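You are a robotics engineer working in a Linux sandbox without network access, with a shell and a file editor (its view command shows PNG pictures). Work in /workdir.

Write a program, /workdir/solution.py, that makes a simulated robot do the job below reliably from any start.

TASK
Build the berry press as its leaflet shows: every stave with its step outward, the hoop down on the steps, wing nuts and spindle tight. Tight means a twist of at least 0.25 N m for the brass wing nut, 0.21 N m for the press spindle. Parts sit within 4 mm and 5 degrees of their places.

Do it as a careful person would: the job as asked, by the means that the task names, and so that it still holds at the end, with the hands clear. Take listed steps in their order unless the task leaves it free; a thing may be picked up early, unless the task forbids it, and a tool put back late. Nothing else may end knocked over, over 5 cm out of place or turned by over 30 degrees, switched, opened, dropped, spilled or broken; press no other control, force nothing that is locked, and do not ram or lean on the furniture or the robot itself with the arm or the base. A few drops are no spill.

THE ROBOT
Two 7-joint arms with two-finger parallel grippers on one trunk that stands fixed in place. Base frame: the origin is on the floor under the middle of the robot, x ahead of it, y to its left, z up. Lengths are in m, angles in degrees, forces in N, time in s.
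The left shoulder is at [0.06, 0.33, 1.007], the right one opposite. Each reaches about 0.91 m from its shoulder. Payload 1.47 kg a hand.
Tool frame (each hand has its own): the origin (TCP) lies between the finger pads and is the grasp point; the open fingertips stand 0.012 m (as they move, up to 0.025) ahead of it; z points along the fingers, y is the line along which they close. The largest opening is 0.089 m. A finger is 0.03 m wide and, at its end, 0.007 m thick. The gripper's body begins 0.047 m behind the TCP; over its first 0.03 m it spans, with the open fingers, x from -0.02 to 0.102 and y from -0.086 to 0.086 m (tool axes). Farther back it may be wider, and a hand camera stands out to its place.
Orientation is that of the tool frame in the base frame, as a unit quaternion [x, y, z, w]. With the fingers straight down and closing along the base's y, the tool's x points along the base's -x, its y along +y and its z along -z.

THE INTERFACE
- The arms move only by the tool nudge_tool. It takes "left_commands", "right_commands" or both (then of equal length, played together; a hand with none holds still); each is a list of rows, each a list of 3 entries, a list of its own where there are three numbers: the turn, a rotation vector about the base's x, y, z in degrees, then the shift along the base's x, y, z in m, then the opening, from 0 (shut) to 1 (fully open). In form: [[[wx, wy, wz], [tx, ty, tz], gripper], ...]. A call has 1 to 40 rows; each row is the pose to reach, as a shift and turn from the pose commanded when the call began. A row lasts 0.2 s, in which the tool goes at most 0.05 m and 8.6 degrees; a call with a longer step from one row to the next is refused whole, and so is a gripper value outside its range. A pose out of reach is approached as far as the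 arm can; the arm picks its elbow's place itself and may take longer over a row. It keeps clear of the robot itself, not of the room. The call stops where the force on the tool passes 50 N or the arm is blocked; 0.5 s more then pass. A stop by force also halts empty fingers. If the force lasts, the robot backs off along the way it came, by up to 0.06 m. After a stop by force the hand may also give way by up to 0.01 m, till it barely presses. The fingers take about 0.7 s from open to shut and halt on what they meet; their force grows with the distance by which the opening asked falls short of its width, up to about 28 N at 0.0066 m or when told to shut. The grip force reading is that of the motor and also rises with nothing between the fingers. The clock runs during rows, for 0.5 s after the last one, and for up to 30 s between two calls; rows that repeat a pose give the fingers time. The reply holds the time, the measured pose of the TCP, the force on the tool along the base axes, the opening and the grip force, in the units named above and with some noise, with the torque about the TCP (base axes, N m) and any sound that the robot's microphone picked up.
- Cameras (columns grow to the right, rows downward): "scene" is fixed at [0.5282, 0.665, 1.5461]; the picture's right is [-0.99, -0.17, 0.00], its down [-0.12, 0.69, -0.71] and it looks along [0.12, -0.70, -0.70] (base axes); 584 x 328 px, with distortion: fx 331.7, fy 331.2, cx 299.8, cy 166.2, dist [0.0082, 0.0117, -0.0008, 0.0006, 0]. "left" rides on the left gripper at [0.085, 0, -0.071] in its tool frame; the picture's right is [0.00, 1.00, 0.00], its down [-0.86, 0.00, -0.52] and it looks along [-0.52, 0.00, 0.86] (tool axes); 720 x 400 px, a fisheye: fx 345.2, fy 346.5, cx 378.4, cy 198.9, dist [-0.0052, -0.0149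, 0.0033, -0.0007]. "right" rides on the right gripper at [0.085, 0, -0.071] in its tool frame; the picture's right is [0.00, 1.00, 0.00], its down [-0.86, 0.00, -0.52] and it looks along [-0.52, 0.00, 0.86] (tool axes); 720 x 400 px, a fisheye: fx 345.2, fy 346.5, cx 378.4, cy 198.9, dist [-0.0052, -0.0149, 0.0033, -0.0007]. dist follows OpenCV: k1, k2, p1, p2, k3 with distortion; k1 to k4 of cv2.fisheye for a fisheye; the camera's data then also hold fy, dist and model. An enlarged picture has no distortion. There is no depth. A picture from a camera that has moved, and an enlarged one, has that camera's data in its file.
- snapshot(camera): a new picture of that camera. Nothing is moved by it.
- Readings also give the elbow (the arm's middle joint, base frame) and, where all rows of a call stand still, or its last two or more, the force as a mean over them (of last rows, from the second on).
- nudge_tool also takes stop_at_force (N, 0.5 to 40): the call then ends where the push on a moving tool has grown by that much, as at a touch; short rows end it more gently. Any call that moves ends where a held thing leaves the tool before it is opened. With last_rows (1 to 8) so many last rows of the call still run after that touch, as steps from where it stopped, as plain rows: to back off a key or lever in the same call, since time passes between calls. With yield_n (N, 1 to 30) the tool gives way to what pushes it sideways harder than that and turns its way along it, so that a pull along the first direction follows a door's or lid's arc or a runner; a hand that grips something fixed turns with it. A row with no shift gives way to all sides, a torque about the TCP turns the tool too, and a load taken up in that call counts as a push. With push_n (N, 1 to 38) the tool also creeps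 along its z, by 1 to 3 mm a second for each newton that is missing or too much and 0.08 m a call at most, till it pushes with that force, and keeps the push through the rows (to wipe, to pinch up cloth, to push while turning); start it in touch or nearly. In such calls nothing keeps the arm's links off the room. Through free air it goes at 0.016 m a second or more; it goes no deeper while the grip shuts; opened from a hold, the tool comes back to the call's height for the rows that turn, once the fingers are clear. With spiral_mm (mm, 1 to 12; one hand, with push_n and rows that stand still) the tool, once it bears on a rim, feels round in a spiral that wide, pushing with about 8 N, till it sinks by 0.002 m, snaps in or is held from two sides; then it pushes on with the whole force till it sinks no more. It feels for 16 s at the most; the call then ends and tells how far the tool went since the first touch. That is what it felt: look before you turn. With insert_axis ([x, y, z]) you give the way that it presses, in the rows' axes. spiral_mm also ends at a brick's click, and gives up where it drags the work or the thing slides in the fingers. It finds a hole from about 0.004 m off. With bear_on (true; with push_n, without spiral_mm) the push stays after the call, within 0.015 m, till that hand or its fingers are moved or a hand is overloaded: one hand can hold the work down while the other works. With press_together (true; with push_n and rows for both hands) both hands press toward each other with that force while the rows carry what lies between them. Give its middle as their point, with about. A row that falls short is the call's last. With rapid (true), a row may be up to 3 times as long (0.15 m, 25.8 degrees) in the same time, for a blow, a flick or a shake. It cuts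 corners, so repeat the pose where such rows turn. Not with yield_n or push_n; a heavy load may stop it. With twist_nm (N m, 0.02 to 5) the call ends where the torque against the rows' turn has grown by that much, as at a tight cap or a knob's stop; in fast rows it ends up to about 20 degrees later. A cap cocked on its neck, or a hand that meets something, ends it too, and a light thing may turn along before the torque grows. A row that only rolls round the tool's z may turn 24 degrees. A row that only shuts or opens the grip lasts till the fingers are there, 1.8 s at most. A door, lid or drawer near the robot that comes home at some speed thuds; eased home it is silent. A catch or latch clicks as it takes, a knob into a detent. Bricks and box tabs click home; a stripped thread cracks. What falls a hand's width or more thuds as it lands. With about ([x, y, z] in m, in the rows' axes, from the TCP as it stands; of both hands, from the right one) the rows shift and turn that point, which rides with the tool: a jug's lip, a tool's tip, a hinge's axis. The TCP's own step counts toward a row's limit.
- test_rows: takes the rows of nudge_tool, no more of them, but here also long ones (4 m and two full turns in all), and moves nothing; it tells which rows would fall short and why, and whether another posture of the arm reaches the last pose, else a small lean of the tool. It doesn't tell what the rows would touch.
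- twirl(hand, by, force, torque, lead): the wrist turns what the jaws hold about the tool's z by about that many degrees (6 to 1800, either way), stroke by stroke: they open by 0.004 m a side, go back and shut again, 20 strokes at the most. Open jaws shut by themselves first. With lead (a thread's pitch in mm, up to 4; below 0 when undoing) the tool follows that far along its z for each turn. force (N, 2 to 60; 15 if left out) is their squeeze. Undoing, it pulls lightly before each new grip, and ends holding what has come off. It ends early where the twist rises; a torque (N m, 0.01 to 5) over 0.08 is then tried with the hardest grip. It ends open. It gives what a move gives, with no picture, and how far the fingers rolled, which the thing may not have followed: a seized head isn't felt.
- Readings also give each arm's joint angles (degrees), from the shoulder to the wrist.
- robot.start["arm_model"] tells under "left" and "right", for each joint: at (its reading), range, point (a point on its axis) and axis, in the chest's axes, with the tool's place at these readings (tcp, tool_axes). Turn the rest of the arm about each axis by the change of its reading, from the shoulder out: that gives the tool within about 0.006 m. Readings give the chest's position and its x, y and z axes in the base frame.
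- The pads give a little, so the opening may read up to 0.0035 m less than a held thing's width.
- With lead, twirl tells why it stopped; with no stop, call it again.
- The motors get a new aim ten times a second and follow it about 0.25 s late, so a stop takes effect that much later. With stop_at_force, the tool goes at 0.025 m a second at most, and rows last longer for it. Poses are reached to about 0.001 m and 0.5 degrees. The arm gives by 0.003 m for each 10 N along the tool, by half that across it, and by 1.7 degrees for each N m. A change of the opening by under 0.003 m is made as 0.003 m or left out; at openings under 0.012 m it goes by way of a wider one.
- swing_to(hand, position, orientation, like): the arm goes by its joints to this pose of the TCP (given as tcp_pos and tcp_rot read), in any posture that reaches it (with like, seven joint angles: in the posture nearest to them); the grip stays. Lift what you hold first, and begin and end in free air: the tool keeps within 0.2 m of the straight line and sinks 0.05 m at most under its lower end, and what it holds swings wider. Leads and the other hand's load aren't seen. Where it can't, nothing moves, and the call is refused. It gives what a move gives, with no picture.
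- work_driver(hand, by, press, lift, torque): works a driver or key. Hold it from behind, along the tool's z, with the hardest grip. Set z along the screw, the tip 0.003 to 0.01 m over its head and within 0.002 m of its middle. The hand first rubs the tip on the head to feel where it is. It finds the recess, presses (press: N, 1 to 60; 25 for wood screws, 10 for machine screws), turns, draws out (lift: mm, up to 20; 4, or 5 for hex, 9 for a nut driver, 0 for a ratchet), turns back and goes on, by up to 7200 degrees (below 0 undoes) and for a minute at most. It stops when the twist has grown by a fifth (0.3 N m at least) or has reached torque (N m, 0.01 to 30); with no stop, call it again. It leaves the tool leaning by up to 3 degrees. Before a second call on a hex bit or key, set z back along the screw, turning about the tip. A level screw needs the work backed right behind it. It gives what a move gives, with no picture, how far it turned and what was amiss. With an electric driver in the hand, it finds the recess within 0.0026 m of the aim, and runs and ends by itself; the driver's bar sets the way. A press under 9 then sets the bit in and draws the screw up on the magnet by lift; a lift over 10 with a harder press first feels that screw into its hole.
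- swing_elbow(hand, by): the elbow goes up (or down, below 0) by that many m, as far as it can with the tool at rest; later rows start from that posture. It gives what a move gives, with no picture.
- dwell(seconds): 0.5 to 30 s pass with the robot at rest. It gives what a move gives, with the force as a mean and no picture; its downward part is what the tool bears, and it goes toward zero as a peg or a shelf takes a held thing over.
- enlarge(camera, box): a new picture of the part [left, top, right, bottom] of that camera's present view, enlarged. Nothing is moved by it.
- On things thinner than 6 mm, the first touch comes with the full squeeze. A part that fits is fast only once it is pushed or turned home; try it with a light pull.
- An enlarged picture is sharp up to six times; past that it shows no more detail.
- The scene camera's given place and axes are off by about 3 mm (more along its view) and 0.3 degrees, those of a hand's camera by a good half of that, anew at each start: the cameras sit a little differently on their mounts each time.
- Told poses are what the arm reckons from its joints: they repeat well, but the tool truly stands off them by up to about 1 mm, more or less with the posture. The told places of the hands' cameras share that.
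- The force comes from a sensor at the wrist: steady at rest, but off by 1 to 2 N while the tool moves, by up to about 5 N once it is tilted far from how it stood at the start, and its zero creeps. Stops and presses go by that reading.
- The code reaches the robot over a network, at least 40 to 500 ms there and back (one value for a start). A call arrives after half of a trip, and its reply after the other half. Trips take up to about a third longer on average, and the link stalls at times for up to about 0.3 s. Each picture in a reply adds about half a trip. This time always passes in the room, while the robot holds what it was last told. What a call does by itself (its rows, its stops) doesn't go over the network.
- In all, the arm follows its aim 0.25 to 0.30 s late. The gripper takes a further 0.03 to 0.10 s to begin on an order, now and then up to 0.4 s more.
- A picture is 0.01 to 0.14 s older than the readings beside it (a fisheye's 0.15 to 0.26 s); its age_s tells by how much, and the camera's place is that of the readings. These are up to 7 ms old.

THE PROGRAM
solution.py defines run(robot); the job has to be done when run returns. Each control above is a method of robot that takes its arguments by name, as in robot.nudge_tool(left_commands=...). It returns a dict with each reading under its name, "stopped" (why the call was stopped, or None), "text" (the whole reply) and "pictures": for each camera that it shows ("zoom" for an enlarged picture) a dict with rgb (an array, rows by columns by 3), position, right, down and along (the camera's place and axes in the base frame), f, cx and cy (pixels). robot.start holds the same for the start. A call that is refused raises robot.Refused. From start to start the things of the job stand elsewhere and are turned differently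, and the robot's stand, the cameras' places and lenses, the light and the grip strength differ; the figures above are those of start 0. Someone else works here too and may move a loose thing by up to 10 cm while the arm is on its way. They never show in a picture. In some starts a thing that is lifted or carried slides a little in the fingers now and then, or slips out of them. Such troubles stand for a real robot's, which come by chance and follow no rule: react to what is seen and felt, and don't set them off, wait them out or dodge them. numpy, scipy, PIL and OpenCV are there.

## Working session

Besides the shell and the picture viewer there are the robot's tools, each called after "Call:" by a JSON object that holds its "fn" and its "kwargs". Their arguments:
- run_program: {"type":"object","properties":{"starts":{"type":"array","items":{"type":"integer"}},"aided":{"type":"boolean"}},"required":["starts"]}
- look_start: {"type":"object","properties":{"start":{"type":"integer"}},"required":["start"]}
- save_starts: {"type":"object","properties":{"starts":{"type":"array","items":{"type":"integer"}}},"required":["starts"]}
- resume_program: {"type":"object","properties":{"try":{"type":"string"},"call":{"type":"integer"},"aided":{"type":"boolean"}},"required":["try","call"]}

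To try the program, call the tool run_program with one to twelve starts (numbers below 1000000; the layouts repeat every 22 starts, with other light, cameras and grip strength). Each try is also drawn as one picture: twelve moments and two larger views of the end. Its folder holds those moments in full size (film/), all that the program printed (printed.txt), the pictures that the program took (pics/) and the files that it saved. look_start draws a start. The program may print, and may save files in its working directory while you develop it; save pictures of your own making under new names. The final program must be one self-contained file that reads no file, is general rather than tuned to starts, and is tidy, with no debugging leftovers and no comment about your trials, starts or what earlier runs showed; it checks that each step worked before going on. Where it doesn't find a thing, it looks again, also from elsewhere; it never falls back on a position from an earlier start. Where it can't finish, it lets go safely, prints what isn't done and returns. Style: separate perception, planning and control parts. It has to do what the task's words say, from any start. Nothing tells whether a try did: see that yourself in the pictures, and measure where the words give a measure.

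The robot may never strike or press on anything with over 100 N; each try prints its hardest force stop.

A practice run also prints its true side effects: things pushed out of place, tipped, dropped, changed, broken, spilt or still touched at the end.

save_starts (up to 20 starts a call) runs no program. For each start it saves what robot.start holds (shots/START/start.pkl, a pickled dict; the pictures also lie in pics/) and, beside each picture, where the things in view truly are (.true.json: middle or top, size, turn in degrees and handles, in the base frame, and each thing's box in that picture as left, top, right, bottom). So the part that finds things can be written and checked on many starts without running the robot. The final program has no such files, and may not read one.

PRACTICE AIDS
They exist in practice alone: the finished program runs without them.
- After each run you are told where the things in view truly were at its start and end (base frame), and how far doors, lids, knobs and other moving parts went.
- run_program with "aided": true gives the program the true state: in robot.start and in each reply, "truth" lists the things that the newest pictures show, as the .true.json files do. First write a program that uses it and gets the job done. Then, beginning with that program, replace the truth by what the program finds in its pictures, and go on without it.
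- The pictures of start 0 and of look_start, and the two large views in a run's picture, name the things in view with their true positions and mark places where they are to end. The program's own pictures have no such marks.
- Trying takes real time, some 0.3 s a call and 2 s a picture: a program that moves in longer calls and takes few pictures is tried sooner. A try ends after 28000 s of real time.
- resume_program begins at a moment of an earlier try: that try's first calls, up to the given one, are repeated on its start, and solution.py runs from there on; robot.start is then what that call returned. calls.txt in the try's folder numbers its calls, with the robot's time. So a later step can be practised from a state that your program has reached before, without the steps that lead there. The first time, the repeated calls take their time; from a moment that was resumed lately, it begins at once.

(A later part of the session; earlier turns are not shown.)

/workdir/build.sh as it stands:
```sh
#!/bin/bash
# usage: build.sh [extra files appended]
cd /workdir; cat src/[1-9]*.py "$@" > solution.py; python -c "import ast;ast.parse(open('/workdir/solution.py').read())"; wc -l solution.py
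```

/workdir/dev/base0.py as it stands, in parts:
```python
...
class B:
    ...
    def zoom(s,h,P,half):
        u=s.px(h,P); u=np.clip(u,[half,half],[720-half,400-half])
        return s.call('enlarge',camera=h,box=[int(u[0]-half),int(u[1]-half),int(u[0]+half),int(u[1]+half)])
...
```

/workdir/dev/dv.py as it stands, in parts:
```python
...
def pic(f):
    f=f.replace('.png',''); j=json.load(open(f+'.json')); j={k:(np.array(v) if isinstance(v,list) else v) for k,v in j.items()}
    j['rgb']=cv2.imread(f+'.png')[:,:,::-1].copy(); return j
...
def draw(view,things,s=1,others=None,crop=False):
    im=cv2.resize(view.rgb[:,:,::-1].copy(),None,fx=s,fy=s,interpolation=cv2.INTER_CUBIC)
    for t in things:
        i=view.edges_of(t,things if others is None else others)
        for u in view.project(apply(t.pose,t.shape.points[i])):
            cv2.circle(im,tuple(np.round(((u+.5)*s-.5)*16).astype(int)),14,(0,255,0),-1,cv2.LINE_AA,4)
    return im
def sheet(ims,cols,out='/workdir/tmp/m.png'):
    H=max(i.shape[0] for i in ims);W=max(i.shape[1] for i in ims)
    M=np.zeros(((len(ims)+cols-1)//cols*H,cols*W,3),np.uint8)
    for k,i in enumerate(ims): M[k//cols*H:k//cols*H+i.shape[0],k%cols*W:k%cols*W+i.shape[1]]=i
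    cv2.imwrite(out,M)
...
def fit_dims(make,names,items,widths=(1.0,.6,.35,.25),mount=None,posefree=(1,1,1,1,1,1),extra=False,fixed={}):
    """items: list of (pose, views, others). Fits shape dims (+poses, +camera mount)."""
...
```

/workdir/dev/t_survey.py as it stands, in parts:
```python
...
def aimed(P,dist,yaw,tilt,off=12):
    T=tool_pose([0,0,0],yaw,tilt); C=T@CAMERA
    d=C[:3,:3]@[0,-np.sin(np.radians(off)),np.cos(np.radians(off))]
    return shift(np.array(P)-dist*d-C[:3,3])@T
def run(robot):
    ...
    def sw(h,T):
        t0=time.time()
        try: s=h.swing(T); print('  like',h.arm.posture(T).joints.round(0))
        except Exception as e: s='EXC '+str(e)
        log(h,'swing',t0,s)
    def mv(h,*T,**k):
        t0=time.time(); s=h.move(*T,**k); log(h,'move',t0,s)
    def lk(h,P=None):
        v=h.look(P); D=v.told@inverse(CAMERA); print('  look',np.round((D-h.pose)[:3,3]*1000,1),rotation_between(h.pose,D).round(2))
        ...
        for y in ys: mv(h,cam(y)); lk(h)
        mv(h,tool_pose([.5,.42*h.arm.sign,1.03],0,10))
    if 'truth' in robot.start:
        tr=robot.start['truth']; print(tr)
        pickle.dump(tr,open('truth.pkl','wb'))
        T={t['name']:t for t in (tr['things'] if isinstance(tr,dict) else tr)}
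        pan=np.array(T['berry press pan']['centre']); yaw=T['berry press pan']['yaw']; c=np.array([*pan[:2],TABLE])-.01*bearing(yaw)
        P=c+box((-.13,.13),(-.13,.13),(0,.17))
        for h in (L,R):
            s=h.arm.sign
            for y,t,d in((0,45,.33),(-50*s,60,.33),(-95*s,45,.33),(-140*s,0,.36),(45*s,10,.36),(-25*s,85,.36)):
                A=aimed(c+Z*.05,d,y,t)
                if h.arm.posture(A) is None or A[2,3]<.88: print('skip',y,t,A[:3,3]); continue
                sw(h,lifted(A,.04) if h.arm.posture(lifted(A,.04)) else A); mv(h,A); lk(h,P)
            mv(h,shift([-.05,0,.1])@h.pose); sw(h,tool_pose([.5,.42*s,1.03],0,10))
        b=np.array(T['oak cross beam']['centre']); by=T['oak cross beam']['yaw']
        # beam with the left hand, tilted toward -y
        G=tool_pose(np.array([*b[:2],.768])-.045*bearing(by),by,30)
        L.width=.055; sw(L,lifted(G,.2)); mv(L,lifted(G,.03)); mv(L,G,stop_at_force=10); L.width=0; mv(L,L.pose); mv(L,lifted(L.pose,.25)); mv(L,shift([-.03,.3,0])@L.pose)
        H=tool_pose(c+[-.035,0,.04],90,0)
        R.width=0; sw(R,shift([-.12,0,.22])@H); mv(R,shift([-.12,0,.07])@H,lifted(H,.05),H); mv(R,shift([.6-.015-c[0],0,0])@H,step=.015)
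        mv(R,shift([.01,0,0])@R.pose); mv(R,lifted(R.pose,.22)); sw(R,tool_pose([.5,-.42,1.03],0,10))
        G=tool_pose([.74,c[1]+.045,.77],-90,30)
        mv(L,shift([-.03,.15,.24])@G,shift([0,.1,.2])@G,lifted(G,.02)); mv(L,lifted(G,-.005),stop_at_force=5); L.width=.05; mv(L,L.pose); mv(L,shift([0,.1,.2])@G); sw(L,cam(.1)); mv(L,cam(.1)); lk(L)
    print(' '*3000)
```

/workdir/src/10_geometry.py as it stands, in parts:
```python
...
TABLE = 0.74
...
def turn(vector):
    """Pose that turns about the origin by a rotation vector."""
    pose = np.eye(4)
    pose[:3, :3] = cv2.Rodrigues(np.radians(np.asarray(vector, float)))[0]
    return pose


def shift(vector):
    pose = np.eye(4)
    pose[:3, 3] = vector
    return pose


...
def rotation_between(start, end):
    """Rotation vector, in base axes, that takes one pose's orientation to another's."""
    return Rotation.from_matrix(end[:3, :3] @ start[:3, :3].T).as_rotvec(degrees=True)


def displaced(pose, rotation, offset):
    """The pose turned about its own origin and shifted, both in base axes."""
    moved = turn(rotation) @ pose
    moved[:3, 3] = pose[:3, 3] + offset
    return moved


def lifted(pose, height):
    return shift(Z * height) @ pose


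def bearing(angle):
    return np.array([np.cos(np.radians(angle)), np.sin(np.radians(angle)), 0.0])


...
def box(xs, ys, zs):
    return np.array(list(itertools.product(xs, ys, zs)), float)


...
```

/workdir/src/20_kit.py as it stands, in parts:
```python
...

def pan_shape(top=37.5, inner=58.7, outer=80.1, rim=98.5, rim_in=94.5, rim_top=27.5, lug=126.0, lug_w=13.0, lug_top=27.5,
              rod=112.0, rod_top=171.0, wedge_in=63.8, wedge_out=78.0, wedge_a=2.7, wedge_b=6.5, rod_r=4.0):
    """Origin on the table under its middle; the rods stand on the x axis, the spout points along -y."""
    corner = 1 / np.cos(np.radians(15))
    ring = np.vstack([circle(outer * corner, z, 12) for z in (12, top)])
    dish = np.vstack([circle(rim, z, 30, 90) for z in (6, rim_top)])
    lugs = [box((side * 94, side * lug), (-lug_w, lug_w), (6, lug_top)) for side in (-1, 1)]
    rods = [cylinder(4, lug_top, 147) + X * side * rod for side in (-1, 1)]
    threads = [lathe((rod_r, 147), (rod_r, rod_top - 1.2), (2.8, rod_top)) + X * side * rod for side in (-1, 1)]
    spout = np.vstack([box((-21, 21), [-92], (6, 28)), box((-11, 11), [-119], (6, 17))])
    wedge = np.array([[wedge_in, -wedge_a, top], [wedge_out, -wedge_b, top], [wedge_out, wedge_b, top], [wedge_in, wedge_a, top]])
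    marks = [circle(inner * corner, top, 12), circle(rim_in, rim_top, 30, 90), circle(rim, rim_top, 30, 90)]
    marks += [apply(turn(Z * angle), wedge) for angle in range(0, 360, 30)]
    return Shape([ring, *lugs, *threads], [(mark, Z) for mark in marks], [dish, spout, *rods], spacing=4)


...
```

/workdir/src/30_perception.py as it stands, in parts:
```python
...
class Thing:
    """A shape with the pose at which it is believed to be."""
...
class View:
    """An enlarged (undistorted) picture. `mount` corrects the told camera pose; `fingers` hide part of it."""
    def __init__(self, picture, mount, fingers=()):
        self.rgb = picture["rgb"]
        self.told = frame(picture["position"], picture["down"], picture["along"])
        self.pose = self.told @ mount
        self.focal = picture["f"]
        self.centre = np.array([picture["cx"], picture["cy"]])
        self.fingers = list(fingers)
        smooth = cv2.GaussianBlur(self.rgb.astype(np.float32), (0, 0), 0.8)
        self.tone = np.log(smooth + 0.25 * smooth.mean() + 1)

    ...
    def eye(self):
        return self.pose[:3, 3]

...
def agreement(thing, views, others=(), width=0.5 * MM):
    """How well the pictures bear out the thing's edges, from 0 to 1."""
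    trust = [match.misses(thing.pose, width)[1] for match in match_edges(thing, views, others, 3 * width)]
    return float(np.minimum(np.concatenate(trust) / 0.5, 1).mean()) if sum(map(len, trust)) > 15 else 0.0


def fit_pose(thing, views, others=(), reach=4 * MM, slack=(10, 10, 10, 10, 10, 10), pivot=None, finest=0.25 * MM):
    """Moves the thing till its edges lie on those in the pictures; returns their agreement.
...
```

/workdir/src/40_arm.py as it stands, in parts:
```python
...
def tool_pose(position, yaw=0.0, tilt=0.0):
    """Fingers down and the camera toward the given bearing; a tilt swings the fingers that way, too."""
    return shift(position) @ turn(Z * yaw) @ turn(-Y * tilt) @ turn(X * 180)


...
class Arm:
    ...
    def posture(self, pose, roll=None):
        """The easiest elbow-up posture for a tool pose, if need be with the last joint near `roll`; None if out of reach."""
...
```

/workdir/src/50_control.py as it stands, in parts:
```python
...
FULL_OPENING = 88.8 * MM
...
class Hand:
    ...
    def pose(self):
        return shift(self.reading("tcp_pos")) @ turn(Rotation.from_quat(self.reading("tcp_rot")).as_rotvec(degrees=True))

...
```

View /workdir/runs/010_start29/film.png

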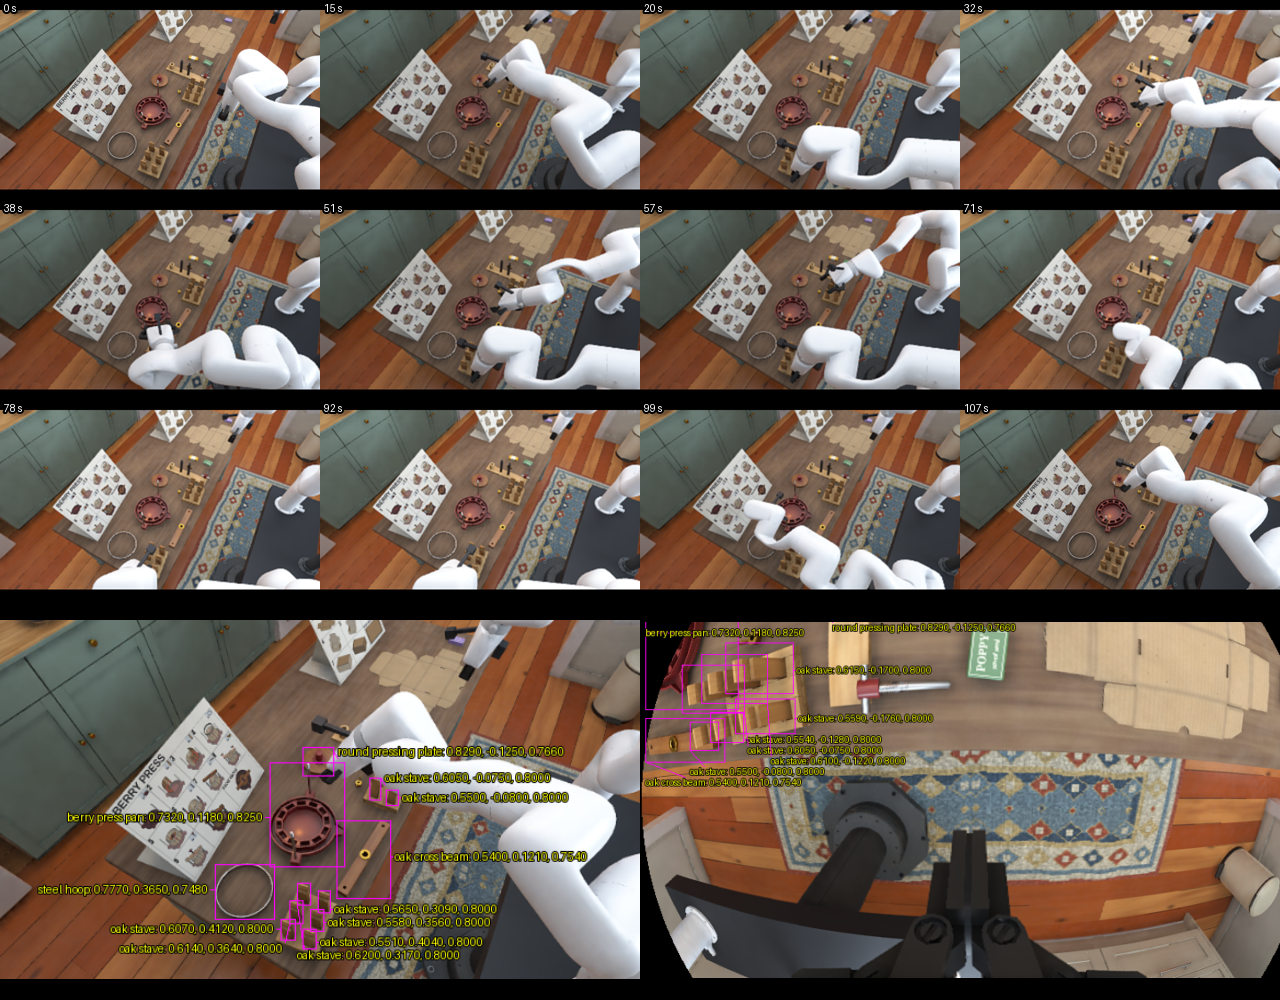

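```bash
cd /workdir; cut -c1-330 runs/010_start33/printed.txt | tr -s ' ' | grep -v like | tail -22 | head -12; ls runs/010_start33/pics | tr '\n' ' '; grep -n "0.031\|0.032" runs/00[68]*/printed.txt | cut -c1-220 | head
```

```text
move right [ 0.5752 -0.0396 1.0301] [-60.6 29.7 86.9 134.7 -22.3 -9.2 -15.3] [-0.3 -0.4 0.1] 0.0887 t 48.0 real 0.7 None
swing right [ 0.4995 -0.4203 1.0303] [ -4.9 -13.5 -7.1 123.3 0.7 60.2 -12.1] [-0.3 0. -0.1] 0.0887 t 50.7 real 1.2 None
swing left [0.5639 0.1295 0.9675] [-39.8 12.8 55.4 113.7 23. 50.8 -84.4] [-0.2 0. -0.4] 0.0887 t 53.0 real 1.2 None
move left [0.564 0.1293 0.798 ] [-29.1 33.2 45.3 121.3 13.6 26.8 -87.3] [ 0. -0.3 -0.7] 0.0548 t 54.8 real 1.1 None
move left [0.5648 0.1305 0.7946] [-28.8 33.8 44.9 121. 13.3 26.8 -87.2] [-0.4 0.3 1. ] 0.0553 t 56.1 real 0.9 stopped in row 1 (left hand): the force on the tool changed by as much as was asked; the commanded pose now lies on the row's line, as far along as the tool got
move left [0.5646 0.1303 0.7944] [-28.7 33.7 44.9 121.2 13.2 26.4 -87.3] [ 0.2 -0.2 -0.7] 0.0 t 57.8 real 1.3 None
move left [0.5639 0.1306 1.0445] [-41. 7.7 55. 104.9 24.7 63.2 -81.8] [-0.1 -0.4 -0.8] 0.0 t 60.1 real 1.2 None
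move left [0.5342 0.43 1.0439] [ -62.7 9.3 40.6 98.7 22.6 84. -111.4] [ 0.1 -0.2 -1. ] 0.0 t 62.7 real 1.3 None
swing right [ 0.4998 -0.4201 1.0301] [ -4.9 -13.4 -7. 123.2 0.6 60.2 -12. ] [-0.2 -0.4 0.1] 0.0887 t 62.7 real 0.0 EXC 'NoneType' object has no attribute 'joints'
move right [0.6281 0.111 0.843 ] [ 35.7 75. 13.8 18.7 -13.3 86.8 -49.8] [-0.1 -0.2 -0.1] 0.0 t 66.4 real 2.4 None
move right [0.5514 0.1121 0.7848] [ 33.6 50. 12.4 74.5 -11.7 56.4 -41.9] [ 2.2 -0.4 4.5] 0.0 t 68.9 real 1.7 None
move right [0.5574 0.1141 0.7849] [ 33.6 51.7 12.5 71.4 -11.5 58.1 -42.6] [-3.2 -0.4 5.3] 0.0 t 70.2 real 1.3 None
000_left.json 000_left.png 000_right.json 000_right.png 000_scene.json 000_scene.png 005_zoom.json 005_zoom.png 007_zoom.json 007_zoom.png 010_zoom.json 010_zoom.png 013_zoom.json 013_zoom.png 016_zoom.json 016_zoom.png 018_zoom.json 018_zoom.png 023_zoom.json 023_zoom.png 027_zoom.json 027_zoom.png 033_zoom.json 033_zoom.png 037_zoom.json 037_zoom.png 064_zoom.json 064_zoom.png runs/008_start15/printed.txt:6:move left None -> [ 0.5597 -0.      0.768 ] F [0.0, 0.7, 0.3] M [-0.02, 0.03, 0.01] op 0.0319 28.2 q [32.2, 39.2, 1.5, 95.6, -1.5, 45.4, -55.6] None t 18.0 dt 2.2
runs/008_start15/printed.txt:7:move left [0.56, 0.0, 1.0] -> [ 5.604e-01 -1.000e-04  9.997e-01] F [-0.2, 0.3, -1.6] M [-0.05, -0.03, 0.0] op 0.0319 28.1 q [31.0, 25.4, 3.3, 77.8, -1.6, 77.0, -55.7] None t 20.9 dt 3.8
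runs/008_start15/printed.txt:8:move left [0.5, 0.3, 1.0] -> [0.4999 0.3    1.0004] F [0.0, 0.0, -1.6] M [0.0, 0.0, 0.0] op 0.0319 28.3 q [12.5, -6.8, -8.3, 118.8, -0.7, 67.8, -85.3] None t 24.7 dt 4.0
```

```bash
cd /workdir; python - <<'E'
s=open('dev/t_survey.py').read()
i=s.index("        for h in (L,R):"); j=s.index("    print(' '*3000)")
s=s[:i]+'''        h=L if c[1]>0 else R; s=h.arm.sign
        H=tool_pose(c+[-.012,0,.042],0,25)
        h.width=.06; sw(h,shift([-.08,0,.23])@H); mv(h,shift([-.02,0,.06])@H); mv(h,H,stop_at_force=8); mv(h,shift([-.02,0,0])@H,step=.005); mv(h,displaced(H,Z*0,[-.075,0,0]),step=.01)
        mv(h,shift([.015,0,0])@h.pose); mv(h,shift([-.05,0,.23])@h.pose); h.width=FULL_OPENING; mv(h,cam(.05*s)); lk(h)
        T={t['name']:t for t in rd['truth']}; pan=np.array(T['berry press pan']['centre']); yaw=T['berry press pan']['yaw']; c=np.array([*pan[:2],TABLE])-.01*bearing(yaw); print(c,yaw)
        P=c+box((-.13,.13),(-.13,.13),(0,.17))
        sw(h,tool_pose([.5,.42*s,1.03],0,10))
        for h in (L,R):
            s=h.arm.sign
            for y,t,d in((0,45,.33),(-50*s,60,.36),(-80*s,45,.36),(40*s,50,.36),(-25*s,70,.36),(-25*s,20,.33)):
                A=aimed(c+Z*.05,d,y,t)
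                if h.arm.posture(A) is None or A[2,3]<.88: print('skip',y,t,A[:3,3]); continue
                sw(h,lifted(A,.04) if h.arm.posture(lifted(A,.04)) else A); mv(h,A); lk(h,P)
            mv(h,shift([-.05,0,.03])@h.pose); sw(h,tool_pose([.5,.42*s,1.03],0,10))
'''+s[j:]
open('dev/t_survey.py','w').write(s)
E
./build.sh dev/t_survey.py
```

```text
606 solution.py
```

Call:
{"fn": "run_program", "kwargs": {"starts": [31,38,34], "aided": true}}

```text
start 31: the program ran to its end; ended at 116 s after 63 calls; force stops 0; side effects: none; picture: runs/011_start31/film.png
truly, at the start (base frame, m): berry press pan middle [0.705, 0.022, 0.825], turned -89.0 degrees; oak stave middle [0.548, 0.296, 0.8], turned -2.0 degrees; oak stave middle [0.546, 0.248, 0.8], turned -2.0 degrees; oak stave middle [0.545, 0.2, 0.8], turned -2.0 degrees; oak stave middle [0.604, 0.294, 0.8], turned -2.0 degrees; oak stave middle [0.602, 0.246, 0.8], turned -2.0 degrees; oak stave middle [0.601, 0.198, 0.8], turned -2.0 degrees; oak stave middle [0.565, -0.188, 0.8], turned -172.0 degrees; oak stave middle [0.572, -0.236, 0.8], turned -172.0 degrees; oak stave middle [0.578, -0.283, 0.8], turned -172.0 degrees; oak stave middle [0.621, -0.18, 0.8], turned -172.0 degrees; oak stave middle [0.627, -0.228, 0.8], turned -172.0 degrees; oak stave middle [0.634, -0.275, 0.8], turned -172.0 degrees; steel hoop middle [0.727, 0.28, 0.748], turned 2.0 degrees; round pressing plate middle [0.772, -0.196, 0.766], turned -92.0 degrees; oak cross beam middle [0.542, 0.018, 0.754], turned -89.0 degrees
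truly, at the end (base frame, m): berry press pan middle [0.663, 0.033, 0.825], turned -86.0 degrees; oak stave middle [0.548, 0.296, 0.8], turned -2.0 degrees; oak stave middle [0.546, 0.248, 0.8], turned -2.0 degrees; oak stave middle [0.545, 0.2, 0.8], turned -2.0 degrees; oak stave middle [0.604, 0.294, 0.8], turned -2.0 degrees; oak stave middle [0.602, 0.246, 0.8], turned -2.0 degrees; oak stave middle [0.601, 0.198, 0.8], turned -2.0 degrees; oak stave middle [0.565, -0.188, 0.8], turned -172.0 degrees; oak stave middle [0.572, -0.236, 0.8], turned -172.0 degrees; oak stave middle [0.578, -0.283, 0.8], turned -172.0 degrees; oak stave middle [0.621, -0.18, 0.8], turned -172.0 degrees; oak stave middle [0.627, -0.228, 0.8], turned -172.0 degrees; oak stave middle [0.634, -0.275, 0.8], turned -172.0 degrees; steel hoop middle [0.727, 0.28, 0.748], turned 2.0 degrees; round pressing plate middle [0.772, -0.196, 0.766], turned -92.0 degrees; oak cross beam middle [0.539, 0.018, 0.754], turned -88.0 degrees

start 38: the program ran to its end; ended at 105 s after 63 calls; force stops 3, the hardest at 174 N; side effects: none; picture: runs/011_start38/film.png
truly, at the start (base frame, m): berry press pan middle [0.752, -0.051, 0.825], turned 8.0 degrees; oak stave middle [0.562, 0.239, 0.8], turned -5.0 degrees; oak stave middle [0.558, 0.192, 0.8], turned -5.0 degrees; oak stave middle [0.553, 0.144, 0.8], turned -5.0 degrees; oak stave middle [0.618, 0.234, 0.8], turned -5.0 degrees; oak stave middle [0.614, 0.186, 0.8], turned -5.0 degrees; oak stave middle [0.609, 0.139, 0.8], turned -5.0 degrees; oak stave middle [0.558, -0.226, 0.8], turned -174.0 degrees; oak stave middle [0.563, -0.274, 0.8], turned -174.0 degrees; oak stave middle [0.569, -0.321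, 0.8], turned -174.0 degrees; oak stave middle [0.613, -0.22, 0.8], turned -174.0 degrees; oak stave middle [0.619, -0.268, 0.8], turned -174.0 degrees; oak stave middle [0.624, -0.315, 0.8], turned -174.0 degrees; steel hoop middle [0.838, 0.233, 0.748], turned 173.0 degrees; round pressing plate middle [0.751, -0.266, 0.766], turned -84.0 degrees; oak cross beam middle [0.544, -0.047, 0.754], turned -91.0 degrees
truly, at the end (base frame, m): berry press pan middle [0.752, -0.05, 0.825], turned 8.0 degrees; oak stave middle [0.562, 0.239, 0.8], turned -5.0 degrees; oak stave middle [0.558, 0.192, 0.8], turned -5.0 degrees; oak stave middle [0.553, 0.144, 0.8], turned -5.0 degrees; oak stave middle [0.618, 0.234, 0.8], turned -5.0 degrees; oak stave middle [0.614, 0.186, 0.8], turned -5.0 degrees; oak stave middle [0.609, 0.139, 0.8], turned -5.0 degrees; oak stave middle [0.558, -0.226, 0.8], turned -174.0 degrees; oak stave middle [0.563, -0.274, 0.8], turned -174.0 degrees; oak stave middle [0.569, -0.321, 0.8], turned -174.0 degrees; oak stave middle [0.613, -0.22, 0.8], turned -174.0 degrees; oak stave middle [0.619, -0.268, 0.8], turned -174.0 degrees; oak stave middle [0.624, -0.315, 0.8], turned -174.0 degrees; steel hoop middle [0.838, 0.233, 0.748], turned 173.0 degrees; round pressing plate middle [0.751, -0.266, 0.766], turned -84.0 degrees; oak cross beam middle [0.544, -0.047, 0.754], turned -91.0 degrees

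start 34: the program ran to its end; ended at 99 s after 63 calls; force stops 1, the hardest at 50 N; side effects: none; picture: runs/011_start34/film.png
truly, at the start (base frame, m): berry press pan middle [0.754, 0.064, 0.825], turned -91.0 degrees; oak stave middle [0.556, 0.331, 0.8], turned 0.0 degrees; oak stave middle [0.556, 0.283, 0.8], turned 0.0 degrees; oak stave middle [0.557, 0.235, 0.8], turned 0.0 degrees; oak stave middle [0.612, 0.331, 0.8], turned 0.0 degrees; oak stave middle [0.612, 0.283, 0.8], turned 0.0 degrees; oak stave middle [0.613, 0.235, 0.8], turned 0.0 degrees; oak stave middle [0.548, -0.124, 0.8], turned -174.0 degrees; oak stave middle [0.553, -0.172, 0.8], turned -174.0 degrees; oak stave middle [0.558, -0.219, 0.8], turned -174.0 degrees; oak stave middle [0.604, -0.118, 0.8], turned -174.0 degrees; oak stave middle [0.609, -0.166, 0.8], turned -174.0 degrees; oak stave middle [0.614, -0.214, 0.8], turned -174.0 degrees; steel hoop middle [0.782, 0.32, 0.748], turned -97.0 degrees; round pressing plate middle [0.787, -0.192, 0.766], turned -39.0 degrees; oak cross beam middle [0.566, 0.067, 0.754], turned -96.0 degrees
truly, at the end (base frame, m): berry press pan middle [0.712, 0.076, 0.825], turned -86.0 degrees; oak stave middle [0.556, 0.331, 0.8], turned 0.0 degrees; oak stave middle [0.556, 0.283, 0.8], turned 0.0 degrees; oak stave middle [0.557, 0.235, 0.8], turned 0.0 degrees; oak stave middle [0.612, 0.331, 0.8], turned 0.0 degrees; oak stave middle [0.612, 0.283, 0.8], turned 0.0 degrees; oak stave middle [0.613, 0.235, 0.8], turned 0.0 degrees; oak stave middle [0.548, -0.124, 0.8], turned -174.0 degrees; oak stave middle [0.553, -0.172, 0.8], turned -174.0 degrees; oak stave middle [0.558, -0.219, 0.8], turned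 -174.0 degrees; oak stave middle [0.604, -0.118, 0.8], turned -174.0 degrees; oak stave middle [0.609, -0.166, 0.8], turned -174.0 degrees; oak stave middle [0.614, -0.214, 0.8], turned -174.0 degrees; steel hoop middle [0.782, 0.32, 0.748], turned -97.0 degrees; round pressing plate middle [0.787, -0.192, 0.766], turned -39.0 degrees; oak cross beam middle [0.566, 0.067, 0.754], turned -96.0 degrees
```

```bash
cd /workdir; for s in 31 34; do cut -c1-260 runs/011_start$s/printed.txt | tr -s ' ' | grep -v "like\|look" | sed -n 12,19p; done; python -c "
import cv2;i=cv2.imread('runs/011_start31/film.png');cv2.imwrite('tmp/m.png',i[620:])"
```

```text
swing left [0.613 0.0317 1.0125] [ 52.5 15.3 -23.1 99.6 -9.6 45. 37.1] [-0.1 0.3 -0.4] 0.0887 t 29.3 real 1.4 None
move left [0.6729 0.0324 0.8413] [ 43.6 37.2 -18.4 96.9 -3.2 25.4 33.3] [-0.2 0.3 -0.2] 0.0598 t 31.5 real 0.9 None
move left [0.6921 0.0314 0.7819] [ 40.8 46.5 -16.6 91.8 -1.9 21.2 32.9] [ 0.4 -0.4 0.2] 0.0595 t 35.2 real 1.9 None
move left [0.682 0.0297 0.7901] [ 42.3 44. -17.4 95.4 -2.5 19.3 33.6] [16.7 -5.7 1.4] 0.0585 t 37.1 real 1.5 None
move left [0.631 0.0354 0.7973] [ 51. 36.7 -23.5 109.5 -4.6 13. 40.8] [29.4 -1.8 16.9] 0.0595 t 39.7 real 2.0 None
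move left [0.6352 0.0335 0.7886] [ 48.9 38.4 -21.5 106.4 -3.7 15.9 39.5] [13.2 -1.4 11.9] 0.0609 t 41.5 real 1.4 None
move left [0.5742 0.0349 1.0045] [ 60.9 10. -28.9 107.2 -12.3 45. 41.4] [ 0.1 0.4 -0.3] 0.0605 t 43.9 real 1.3 None
move left [0.6539 0.0502 1.0553] [ 54.3 16.9 -29.2 94.5 -8.9 43.2 32.9] [-0.2 0.5 -0.2] 0.0887 t 45.6 real 0.9 None
swing left [0.6618 0.0739 1.0118] [ 32.4 18.9 -7.6 93.7 -11.5 45.6 32.4] [ 0. -0.3 0.1] 0.0888 t 24.1 real 0.9 None
move left [0.7227 0.0743 0.8421] [ 28.7 40.7 -7.5 88.8 -11. 28.1 32.4] [-0.4 -0.2 0.2] 0.0601 t 26.1 real 0.8 None
move left [0.742 0.0724 0.783 ] [ 27.6 50.4 -7.3 82.6 -10.4 24.4 32.7] [ 0.9 -3.1 1.7] 0.0595 t 29.6 real 1.8 None
move left [0.731 0.0728 0.7893] [ 28.4 47.3 -7.9 87.7 -11.2 21.4 33. ] [16.6 -6.6 3.2] 0.0584 t 31.3 real 1.5 None
move left [0.6797 0.0773 0.7978] [ 34.2 38.4 -12.4 103.2 -12.9 14.4 39.6] [28.4 -2.6 16.3] 0.0595 t 33.7 real 1.9 None
move left [0.6846 0.077 0.7873] [ 32.6 40.7 -10.7 99.7 -12. 17.7 38. ] [13.1 -1.4 11.1] 0.0601 t 35.3 real 1.2 None
move left [0.676 0.08 0.802] [ 33.5 37.8 -11.4 101.5 -12.4 19.9 38.4] [-0.9 -0.6 2.6] 0.0605 t 36.3 real 0.8 stopped in row 3 (left hand): the force on the tool passed its limit at 50 N (the readings are from after the stop); the commanded pose is now the
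move left [0.6533 0.0498 1.0555] [ 39.2 15.4 -11.8 94.3 -15.9 44.1 37.3] [ 0.2 -0.2 0.2] 0.0884 t 38.5 real 1.0 None
```

View /workdir/tmp/m.png

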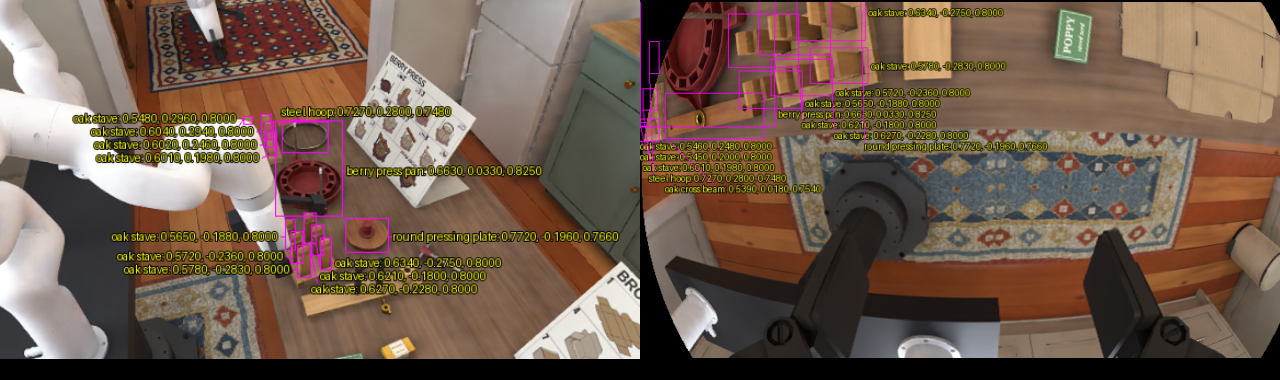

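```bash
cd /workdir; sed -i 's/self.centre = np.array(\[picture\["cx"\], picture\["cy"\]\])/self.centre = np.array([picture["cx"], picture["cy"]]) - 0.5/' src/30_perception.py
python - <<'E'
s=open('/workdir/src/20_kit.py').read()
s=s.replace("inner=58.7, outer=80.1, rim=98.5, rim_in=94.5, rim_top=27.5, lug=126.0, lug_w=13.0, lug_top=27.5","inner=58.1, outer=80.0, rim=98.5, rim_in=94.4, rim_top=29.0, lug=125.0, lug_w=13.0, lug_top=28.8").replace("rod=112.0, rod_top=171.0, wedge_in=63.8, wedge_out=78.0","rod=111.5, rod_top=171.0, wedge_in=63.3, wedge_out=77.4")
open('/workdir/src/20_kit.py','w').write(s)
E
cat > tmp/cal.py <<'E'
exec(open('/workdir/dev/dv.py').read())
import pickle
out={}
PAN=pan_shape()
for run,c,yaw in(('011_start31',[.663,.033],-86),('011_start34',[.712,.076],-86),('011_start38',[.752,-.05],8)):
    fs=sorted(glob.glob(f'runs/{run}/pics/*zoom.png'))[7:]
    txt=[l for l in open(f'runs/{run}/printed.txt')]; hands=[txt[i-1].split()[1] for i,l in enumerate(txt) if l.startswith('  look')][7:]
    for h in('left','right'):
        vs=[View(pic(f),np.eye(4)) for f,hh in zip(fs,hands) if hh==h]
        P=shift(np.array([*c,TABLE])-.01*bearing(yaw))@turn(Z*(yaw+90))
        # per-view poses -> linear estimate of the mount shift
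        A=[];b=[]
        for v in vs:
            t=Thing('',PAN,P); a=fit_pose(t,[v],slack=(10,10,10,.01,.01,5)); A.append(np.c_[np.eye(3),-v.pose[:3,:3]]); b.append(t.pose[:3,3])
        x=np.linalg.lstsq(np.vstack(A),np.concatenate(b),rcond=None)[0]; M=shift(x[3:]); P=t.pose.copy(); P[:3,3]=x[:3]
        for v in vs: v.pose=v.told@M
        print(run,h,len(vs),np.round(x[3:]*1000,1))
        sh,ps,M=fit_dims(pan_shape,'inner outer rim rim_in rim_top lug lug_w lug_top rod rod_top wedge_in wedge_out rod_r'.split(),[(P,vs,[])],mount=M,posefree=(1,1,1,0,0,1),extra=eval(sys.argv[1]))
        print('   mount',np.round(M[:3,3]*1000,2),rotation_between(np.eye(4),M).round(2),[round(agreement(Thing('',sh,ps[0]),[v]),2) for v in vs]); out[run,h]=M
pickle.dump(out,open('tmp/mounts%s.pkl'%sys.argv[1],'wb'))
E
python tmp/cal.py False; python tmp/cal.py True | grep -o "'inner.\{22\}\|'rod'.\{28\}\|trust.*\|mount.*\|^   (.\{24\}" | paste - - - - -
```

```text
011_start31 left 5 [0.3 1.  0.8]
pan_shape {'inner': 57.54, 'outer': 79.91, 'rim': 98.17, 'rim_in': 94.52, 'rim_top': 29.13, 'lug': 122.62, 'lug_w': 12.95, 'lug_top': 27.39, 'rod': 110.95, 'rod_top': 170.64, 'wedge_in': 63.2, 'wedge_out': 77.02, 'rod_r': 3.96} trust 0.16 rms 0.473 
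   ([661.7, 42.9, 738.4], np.float64(4.38), [-0.0, 0.0, 1.0])
   mount [-0.73  0.44  1.21] [-0.12  0.2  -0.06] [0.26, 0.31, 0.26, 0.25, 0.26]
011_start31 right 6 [0.9 1.1 0.7]
pan_shape {'inner': 56.66, 'outer': 78.66, 'rim': 96.67, 'rim_in': 92.9, 'rim_top': 29.59, 'lug': 121.48, 'lug_w': 13.14, 'lug_top': 29.41, 'rod': 109.29, 'rod_top': 169.47, 'wedge_in': 62.16, 'wedge_out': 76.02, 'rod_r': 4.17} trust 0.16 rms 0.477 
   ([661.9, 41.9, 737.5], np.float64(3.36), [-0.0, -0.0, 1.0])
   mount [-0.62 -1.34  6.95] [-0.26  0.14  0.23] [0.27, 0.27, 0.23, 0.28, 0.32, 0.29]
011_start34 left 6 [1.  3.3 5.9]
pan_shape {'inner': 58.41, 'outer': 79.84, 'rim': 98.29, 'rim_in': 94.16, 'rim_top': 28.93, 'lug': 124.98, 'lug_w': 13.08, 'lug_top': 29.89, 'rod': 111.29, 'rod_top': 171.34, 'wedge_in': 63.37, 'wedge_out': 77.52, 'rod_r': 4.32} trust 0.14 rms 0.496 
   ([709.8, 85.4, 732.0], np.float64(2.52), [-0.0, -0.0, 1.0])
   mount [0.12 2.92 6.7 ] [-0.04  0.13  0.33] [0.21, 0.19, 0.23, 0.24, 0.29, 0.24]
011_start34 right 5 [-0.6  0.9 -2.6]
pan_shape {'inner': 57.54, 'outer': 79.2, 'rim': 97.1, 'rim_in': 93.24, 'rim_top': 29.47, 'lug': 122.94, 'lug_w': 12.86, 'lug_top': 29.53, 'rod': 109.99, 'rod_top': 170.28, 'wedge_in': 63.46, 'wedge_out': 76.27, 'rod_r': 4.01} trust 0.15 rms 0.485 
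   ([709.8, 86.4, 739.2], np.float64(4.28), [0.0, -0.0, 1.0])
   mount [-2.9  -0.17  1.2 ] [-0.13  0.22  0.35] [0.3, 0.25, 0.23, 0.27, 0.24]
011_start38 left 5 [-0.9  0.4 -0.7]
pan_shape {'inner': 60.3, 'outer': 81.95, 'rim': 100.81, 'rim_in': 96.88, 'rim_top': 28.11, 'lug': 128.58, 'lug_w': 13.98, 'lug_top': 27.54, 'rod': 114.76, 'rod_top': 172.58, 'wedge_in': 64.69, 'wedge_out': 79.56, 'rod_r': 3.47} trust 0.16 rms 0.527 
   ([741.9, -50.1, 738.5], np.float64(97.57), [-0.0, 0.0, 1.0])
   mount [-3.6   3.22 -9.01] [0.03 0.3  0.69] [0.28, 0.28, 0.29, 0.29, 0.23]
011_start38 right 6 [ 0.4  0.2 -1.6]
pan_shape {'inner': 58.34, 'outer': 79.84, 'rim': 98.38, 'rim_in': 94.24, 'rim_top': 28.6, 'lug': 126.66, 'lug_w': 12.9, 'lug_top': 28.61, 'rod': 111.04, 'rod_top': 170.82, 'wedge_in': 63.46, 'wedge_out': 77.71, 'rod_r': 3.81} trust 0.15 rms 0.507 
   ([742.4, -51.4, 740.4], np.float64(98.07), [-0.0, 0.0, 1.0])
   mount [-0.3  -0.55 -1.12] [-0.17  0.18 -0.38] [0.24, 0.28, 0.27, 0.25, 0.29, 0.22]
'inner': 57.32, 'outer': 79.	'rod': 110.46, 'rod_top': 170.48,	trust 0.16 rms 0.472 [-5.81582567  3.04016379  0.00666153]	   ([661.8, 42.9, 738.6], np	mount [-0.98 -0.29 -0.45] [-0.54 -0.43 -0.08] [0.26, 0.32, 0.27, 0.25, 0.26]
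'inner': 56.86, 'outer': 78.	'rod': 109.08, 'rod_top': 169.72,	trust 0.16 rms 0.472 [-5.33396588 -3.11227474 -0.01492982]	   ([661.9, 41.8, 737.4], np	mount [-0.85 -2.53 11.24] [-0.14 -0.44  0.22] [0.27, 0.27, 0.23, 0.28, 0.32, 0.28]
'inner': 58.17, 'outer': 79.	'rod': 111.11, 'rod_top': 171.57,	trust 0.14 rms 0.493 [-3.71603556 -3.63558005  0.00858303]	   ([709.8, 85.4, 731.6], np	mount [-0.15  2.86  6.28] [ 0.42 -0.25  0.32] [0.21, 0.2, 0.24, 0.24, 0.3, 0.24]
'inner': 57.91, 'outer': 79.	'rod': 109.67, 'rod_top': 168.75,	trust 0.15 rms 0.486 [-3.51916334  2.21523525 -0.02722588]	   ([709.8, 86.5, 740.1], np	mount [-3.56 -0.52  7.51] [-0.48 -0.13  0.45] [0.29, 0.25, 0.22, 0.29, 0.25]
'inner': 60.93, 'outer': 82.	'rod': 114.8, 'rod_top': 173.09, 	trust 0.16 rms 0.528 [-8.97007249 -7.52817604 -0.03338619]	   ([741.7, -49.8, 738.1], n	mount [-4.45  1.43  0.44] [ 0.52 -0.64  0.52] [0.28, 0.28, 0.29, 0.29, 0.24]
'inner': 58.4, 'outer': 79.9	'rod': 111.02, 'rod_top': 170.64,	trust 0.15 rms 0.509 [ 0.23005679  1.62212082 -0.00249988]	   ([742.3, -51.4, 740.7], n	mount [-0.21 -0.56 -1.04] [-0.36  0.19 -0.4 ] [0.24, 0.28, 0.26, 0.25, 0.29, 0.22]
```

```bash
cd /workdir; head -c 150 shots/15/pics/000_scene.true.json; cat > tmp/a.py <<'E'
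exec(open('/workdir/dev/dv.py').read())
PAN=pan_shape(); ims=[]
for run,c,yaw in(('011_start31',[.663,.033],-86),('011_start38',[.752,-.05],8)):
    fs=sorted(glob.glob(f'runs/{run}/pics/*zoom.png'))[7:]
    v=View(pic(fs[-2]),np.eye(4))
    P=shift(np.array([*c,TABLE]))@turn(Z*(yaw+90))
    ims.append(draw(v,[Thing('',PAN,P)]))
sheet(ims,2)
E
python tmp/a.py
```

```text
{"time_s": 0.0, "things": [{"name": "berry press pan", "centre": [0.73, 0.0, 0.825], "size": [0.252, 0.217, 0.171], "yaw": -90.0, "tilt": 0, "foot_top
```

View /workdir/tmp/m.png

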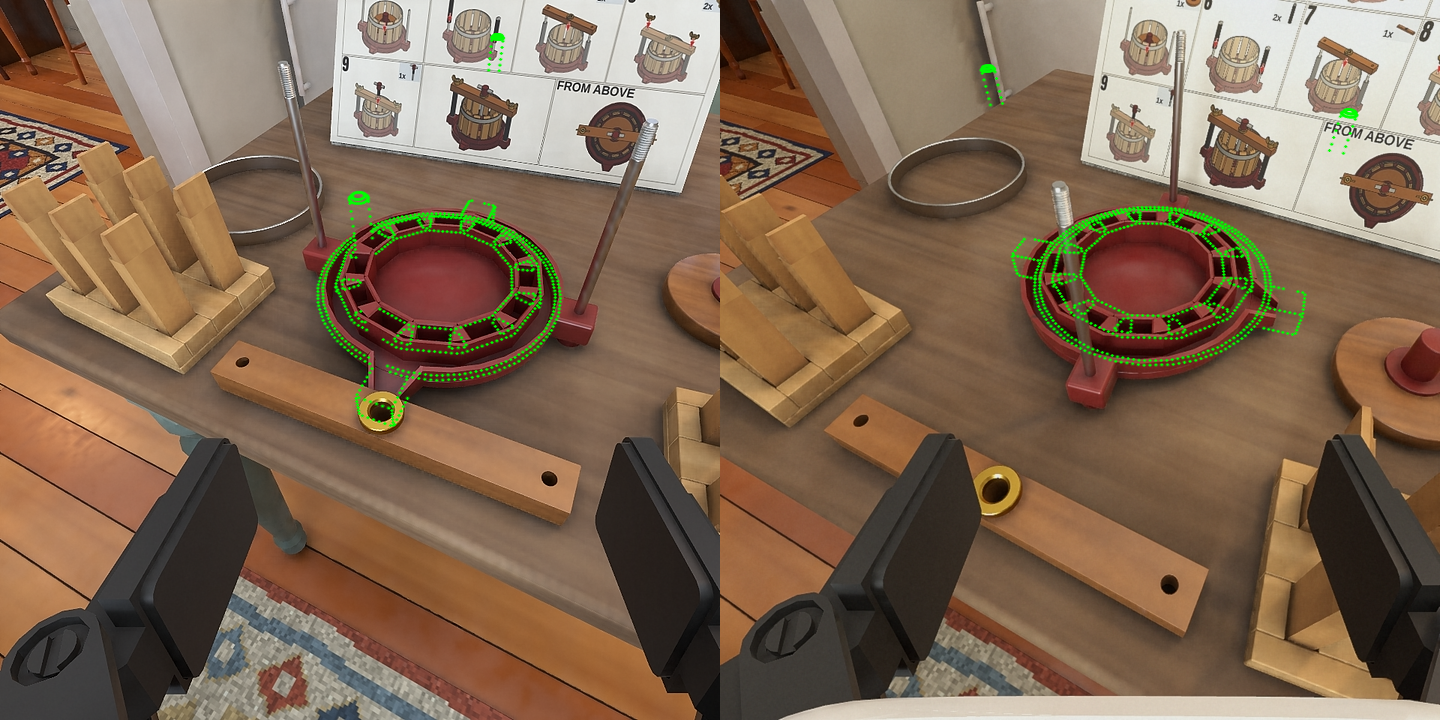

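```bash
cd /workdir; sed -i 's/-.01\*bearing(yaw))@turn(Z\*(yaw+90))/+.01*bearing(yaw+90))@turn(Z*yaw)/' tmp/cal.py; python tmp/cal.py False; python tmp/cal.py True | grep -o "'inner.\{22\}\|'rod'.\{28\}\|trust.*\|mount.*\|^   (.\{24\}" | paste - - - - -
```

```text
011_start31 left 5 [-1.3 -0.3  7.8]
pan_shape {'inner': 57.49, 'outer': 79.65, 'rim': 98.06, 'rim_in': 93.6, 'rim_top': 29.22, 'lug': 122.81, 'lug_w': 13.64, 'lug_top': 27.74, 'rod': 110.48, 'rod_top': 169.27, 'wedge_in': 61.23, 'wedge_out': 76.65, 'rod_r': 3.58} trust 0.64 rms 0.197 
   ([673.3, 33.6, 740.9], np.float64(-86.21), [0.0, 0.0, 1.0])
   mount [ 0.   -3.37  8.11] [-0.12 -0.25  0.06] [0.88, 0.83, 0.88, 0.86, 0.91]
011_start31 right 6 [ 1.4 -2.6  5. ]
pan_shape {'inner': 57.2, 'outer': 79.01, 'rim': 97.32, 'rim_in': 93.04, 'rim_top': 29.48, 'lug': 123.23, 'lug_w': 13.5, 'lug_top': 27.72, 'rod': 109.8, 'rod_top': 168.07, 'wedge_in': 62.57, 'wedge_out': 76.13, 'rod_r': 3.59} trust 0.62 rms 0.243 
   ([673.2, 33.3, 740.5], np.float64(-86.22), [-0.0, -0.0, 1.0])
   mount [ 2.22 -3.53  9.75] [-0.02 -0.12  0.14] [0.87, 0.85, 0.86, 0.86, 0.8, 0.92]
011_start34 left 6 [-1.6 -0.9  0.4]
pan_shape {'inner': 56.73, 'outer': 79.06, 'rim': 97.18, 'rim_in': 92.42, 'rim_top': 29.25, 'lug': 122.25, 'lug_w': 13.62, 'lug_top': 27.77, 'rod': 109.4, 'rod_top': 167.91, 'wedge_in': 60.48, 'wedge_out': 75.81, 'rod_r': 3.48} trust 0.50 rms 0.334 
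   ([722.2, 76.4, 741.3], np.float64(-85.67), [-0.0, 0.0, 1.0])
   mount [-1.91 -1.68  6.76] [ 0.05  0.07 -0.17] [0.78, 0.75, 0.8, 0.8, 0.67, 0.88]
011_start34 right 5 [1.3 1.2 4.4]
pan_shape {'inner': 59.18, 'outer': 81.93, 'rim': 101.1, 'rim_in': 96.53, 'rim_top': 28.46, 'lug': 127.63, 'lug_w': 13.97, 'lug_top': 27.76, 'rod': 113.74, 'rod_top': 173.72, 'wedge_in': 62.86, 'wedge_out': 78.98, 'rod_r': 4.01} trust 0.39 rms 0.359 
   ([722.4, 76.2, 740.7], np.float64(-85.71), [0.0, -0.0, 1.0])
   mount [-0.5  -0.24 -2.84] [-0.22  0.24 -0.11] [0.8, 0.36, 0.81, 0.48, 0.46]
011_start38 left 5 [ 0.7 -3.5  0.2]
pan_shape {'inner': 56.39, 'outer': 78.01, 'rim': 96.06, 'rim_in': 91.76, 'rim_top': 29.52, 'lug': 121.87, 'lug_w': 12.05, 'lug_top': 27.93, 'rod': 108.35, 'rod_top': 166.56, 'wedge_in': 61.84, 'wedge_out': 75.12, 'rod_r': 3.66} trust 0.64 rms 0.217 
   ([751.4, -41.0, 740.9], np.float64(8.43), [0.0, -0.0, 1.0])
   mount [ 0.34 -4.96  9.43] [ 0.05  0.02 -0.05] [0.87, 0.87, 0.91, 0.81, 0.93]
011_start38 right 6 [ 1.7 -2.   1.8]
pan_shape {'inner': 58.12, 'outer': 80.46, 'rim': 99.05, 'rim_in': 94.59, 'rim_top': 29.27, 'lug': 125.55, 'lug_w': 12.68, 'lug_top': 27.59, 'rod': 111.72, 'rod_top': 170.56, 'wedge_in': 63.66, 'wedge_out': 77.41, 'rod_r': 3.54} trust 0.59 rms 0.252 
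   ([751.2, -39.2, 740.9], np.float64(8.33), [0.0, 0.0, 1.0])
   mount [ 2.03 -3.11 -0.4 ] [-0.19 -0.06 -0.09] [0.87, 0.81, 0.84, 0.86, 0.75, 0.89]
'inner': 57.29, 'outer': 79.	'rod': 110.14, 'rod_top': 168.92,	trust 0.64 rms 0.197 [ 0.50925735 -1.07750964  0.00185267]	   ([673.2, 33.6, 740.8], np	mount [-0.15 -3.55  9.1 ] [ 0.02 -0.17  0.11] [0.88, 0.82, 0.88, 0.86, 0.91]
'inner': 56.16, 'outer': 77.	'rod': 108.51, 'rod_top': 167.03,	trust 0.62 rms 0.232 [ 0.08322756 -0.65471705  0.02092846]	   ([673.0, 33.4, 740.3], np	mount [ 2.38 -3.69  9.52] [ 0.23 -0.12  0.05] [0.88, 0.84, 0.88, 0.85, 0.79, 0.92]
'inner': 57.21, 'outer': 79.	'rod': 110.31, 'rod_top': 168.51,	trust 0.50 rms 0.335 [ 0.78346491  3.01009063 -0.00364831]	   ([722.3, 76.3, 741.6], np	mount [-1.61 -0.81  4.39] [-0.26  0.13 -0.23] [0.77, 0.76, 0.82, 0.8, 0.67, 0.86]
'inner': 58.8, 'outer': 81.4	'rod': 112.22, 'rod_top': 171.88,	trust 0.40 rms 0.365 [ 0.18549532 -9.11497513 -0.01284414]	   ([722.4, 76.0, 740.6], np	mount [-0.36 -2.18  5.38] [0.65 0.26 0.05] [0.75, 0.37, 0.74, 0.56, 0.45]
'inner': 56.43, 'outer': 78.	'rod': 108.25, 'rod_top': 166.7, 	trust 0.65 rms 0.212 [-0.17366985 -2.43872742 -0.00306099]	   ([751.4, -40.9, 740.7], n	mount [ 0.39 -5.4  10.7 ] [ 0.27 -0.01 -0.08] [0.87, 0.86, 0.91, 0.81, 0.93]
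'inner': 56.69, 'outer': 78.	'rod': 109.94, 'rod_top': 168.77,	trust 0.60 rms 0.237 [1.12427053 1.37503511 0.02742104]	   ([750.9, -39.5, 740.8], n	mount [ 1.88 -3.01 -0.93] [-0.07  0.08 -0.01] [0.89, 0.8, 0.84, 0.87, 0.76, 0.91]
```

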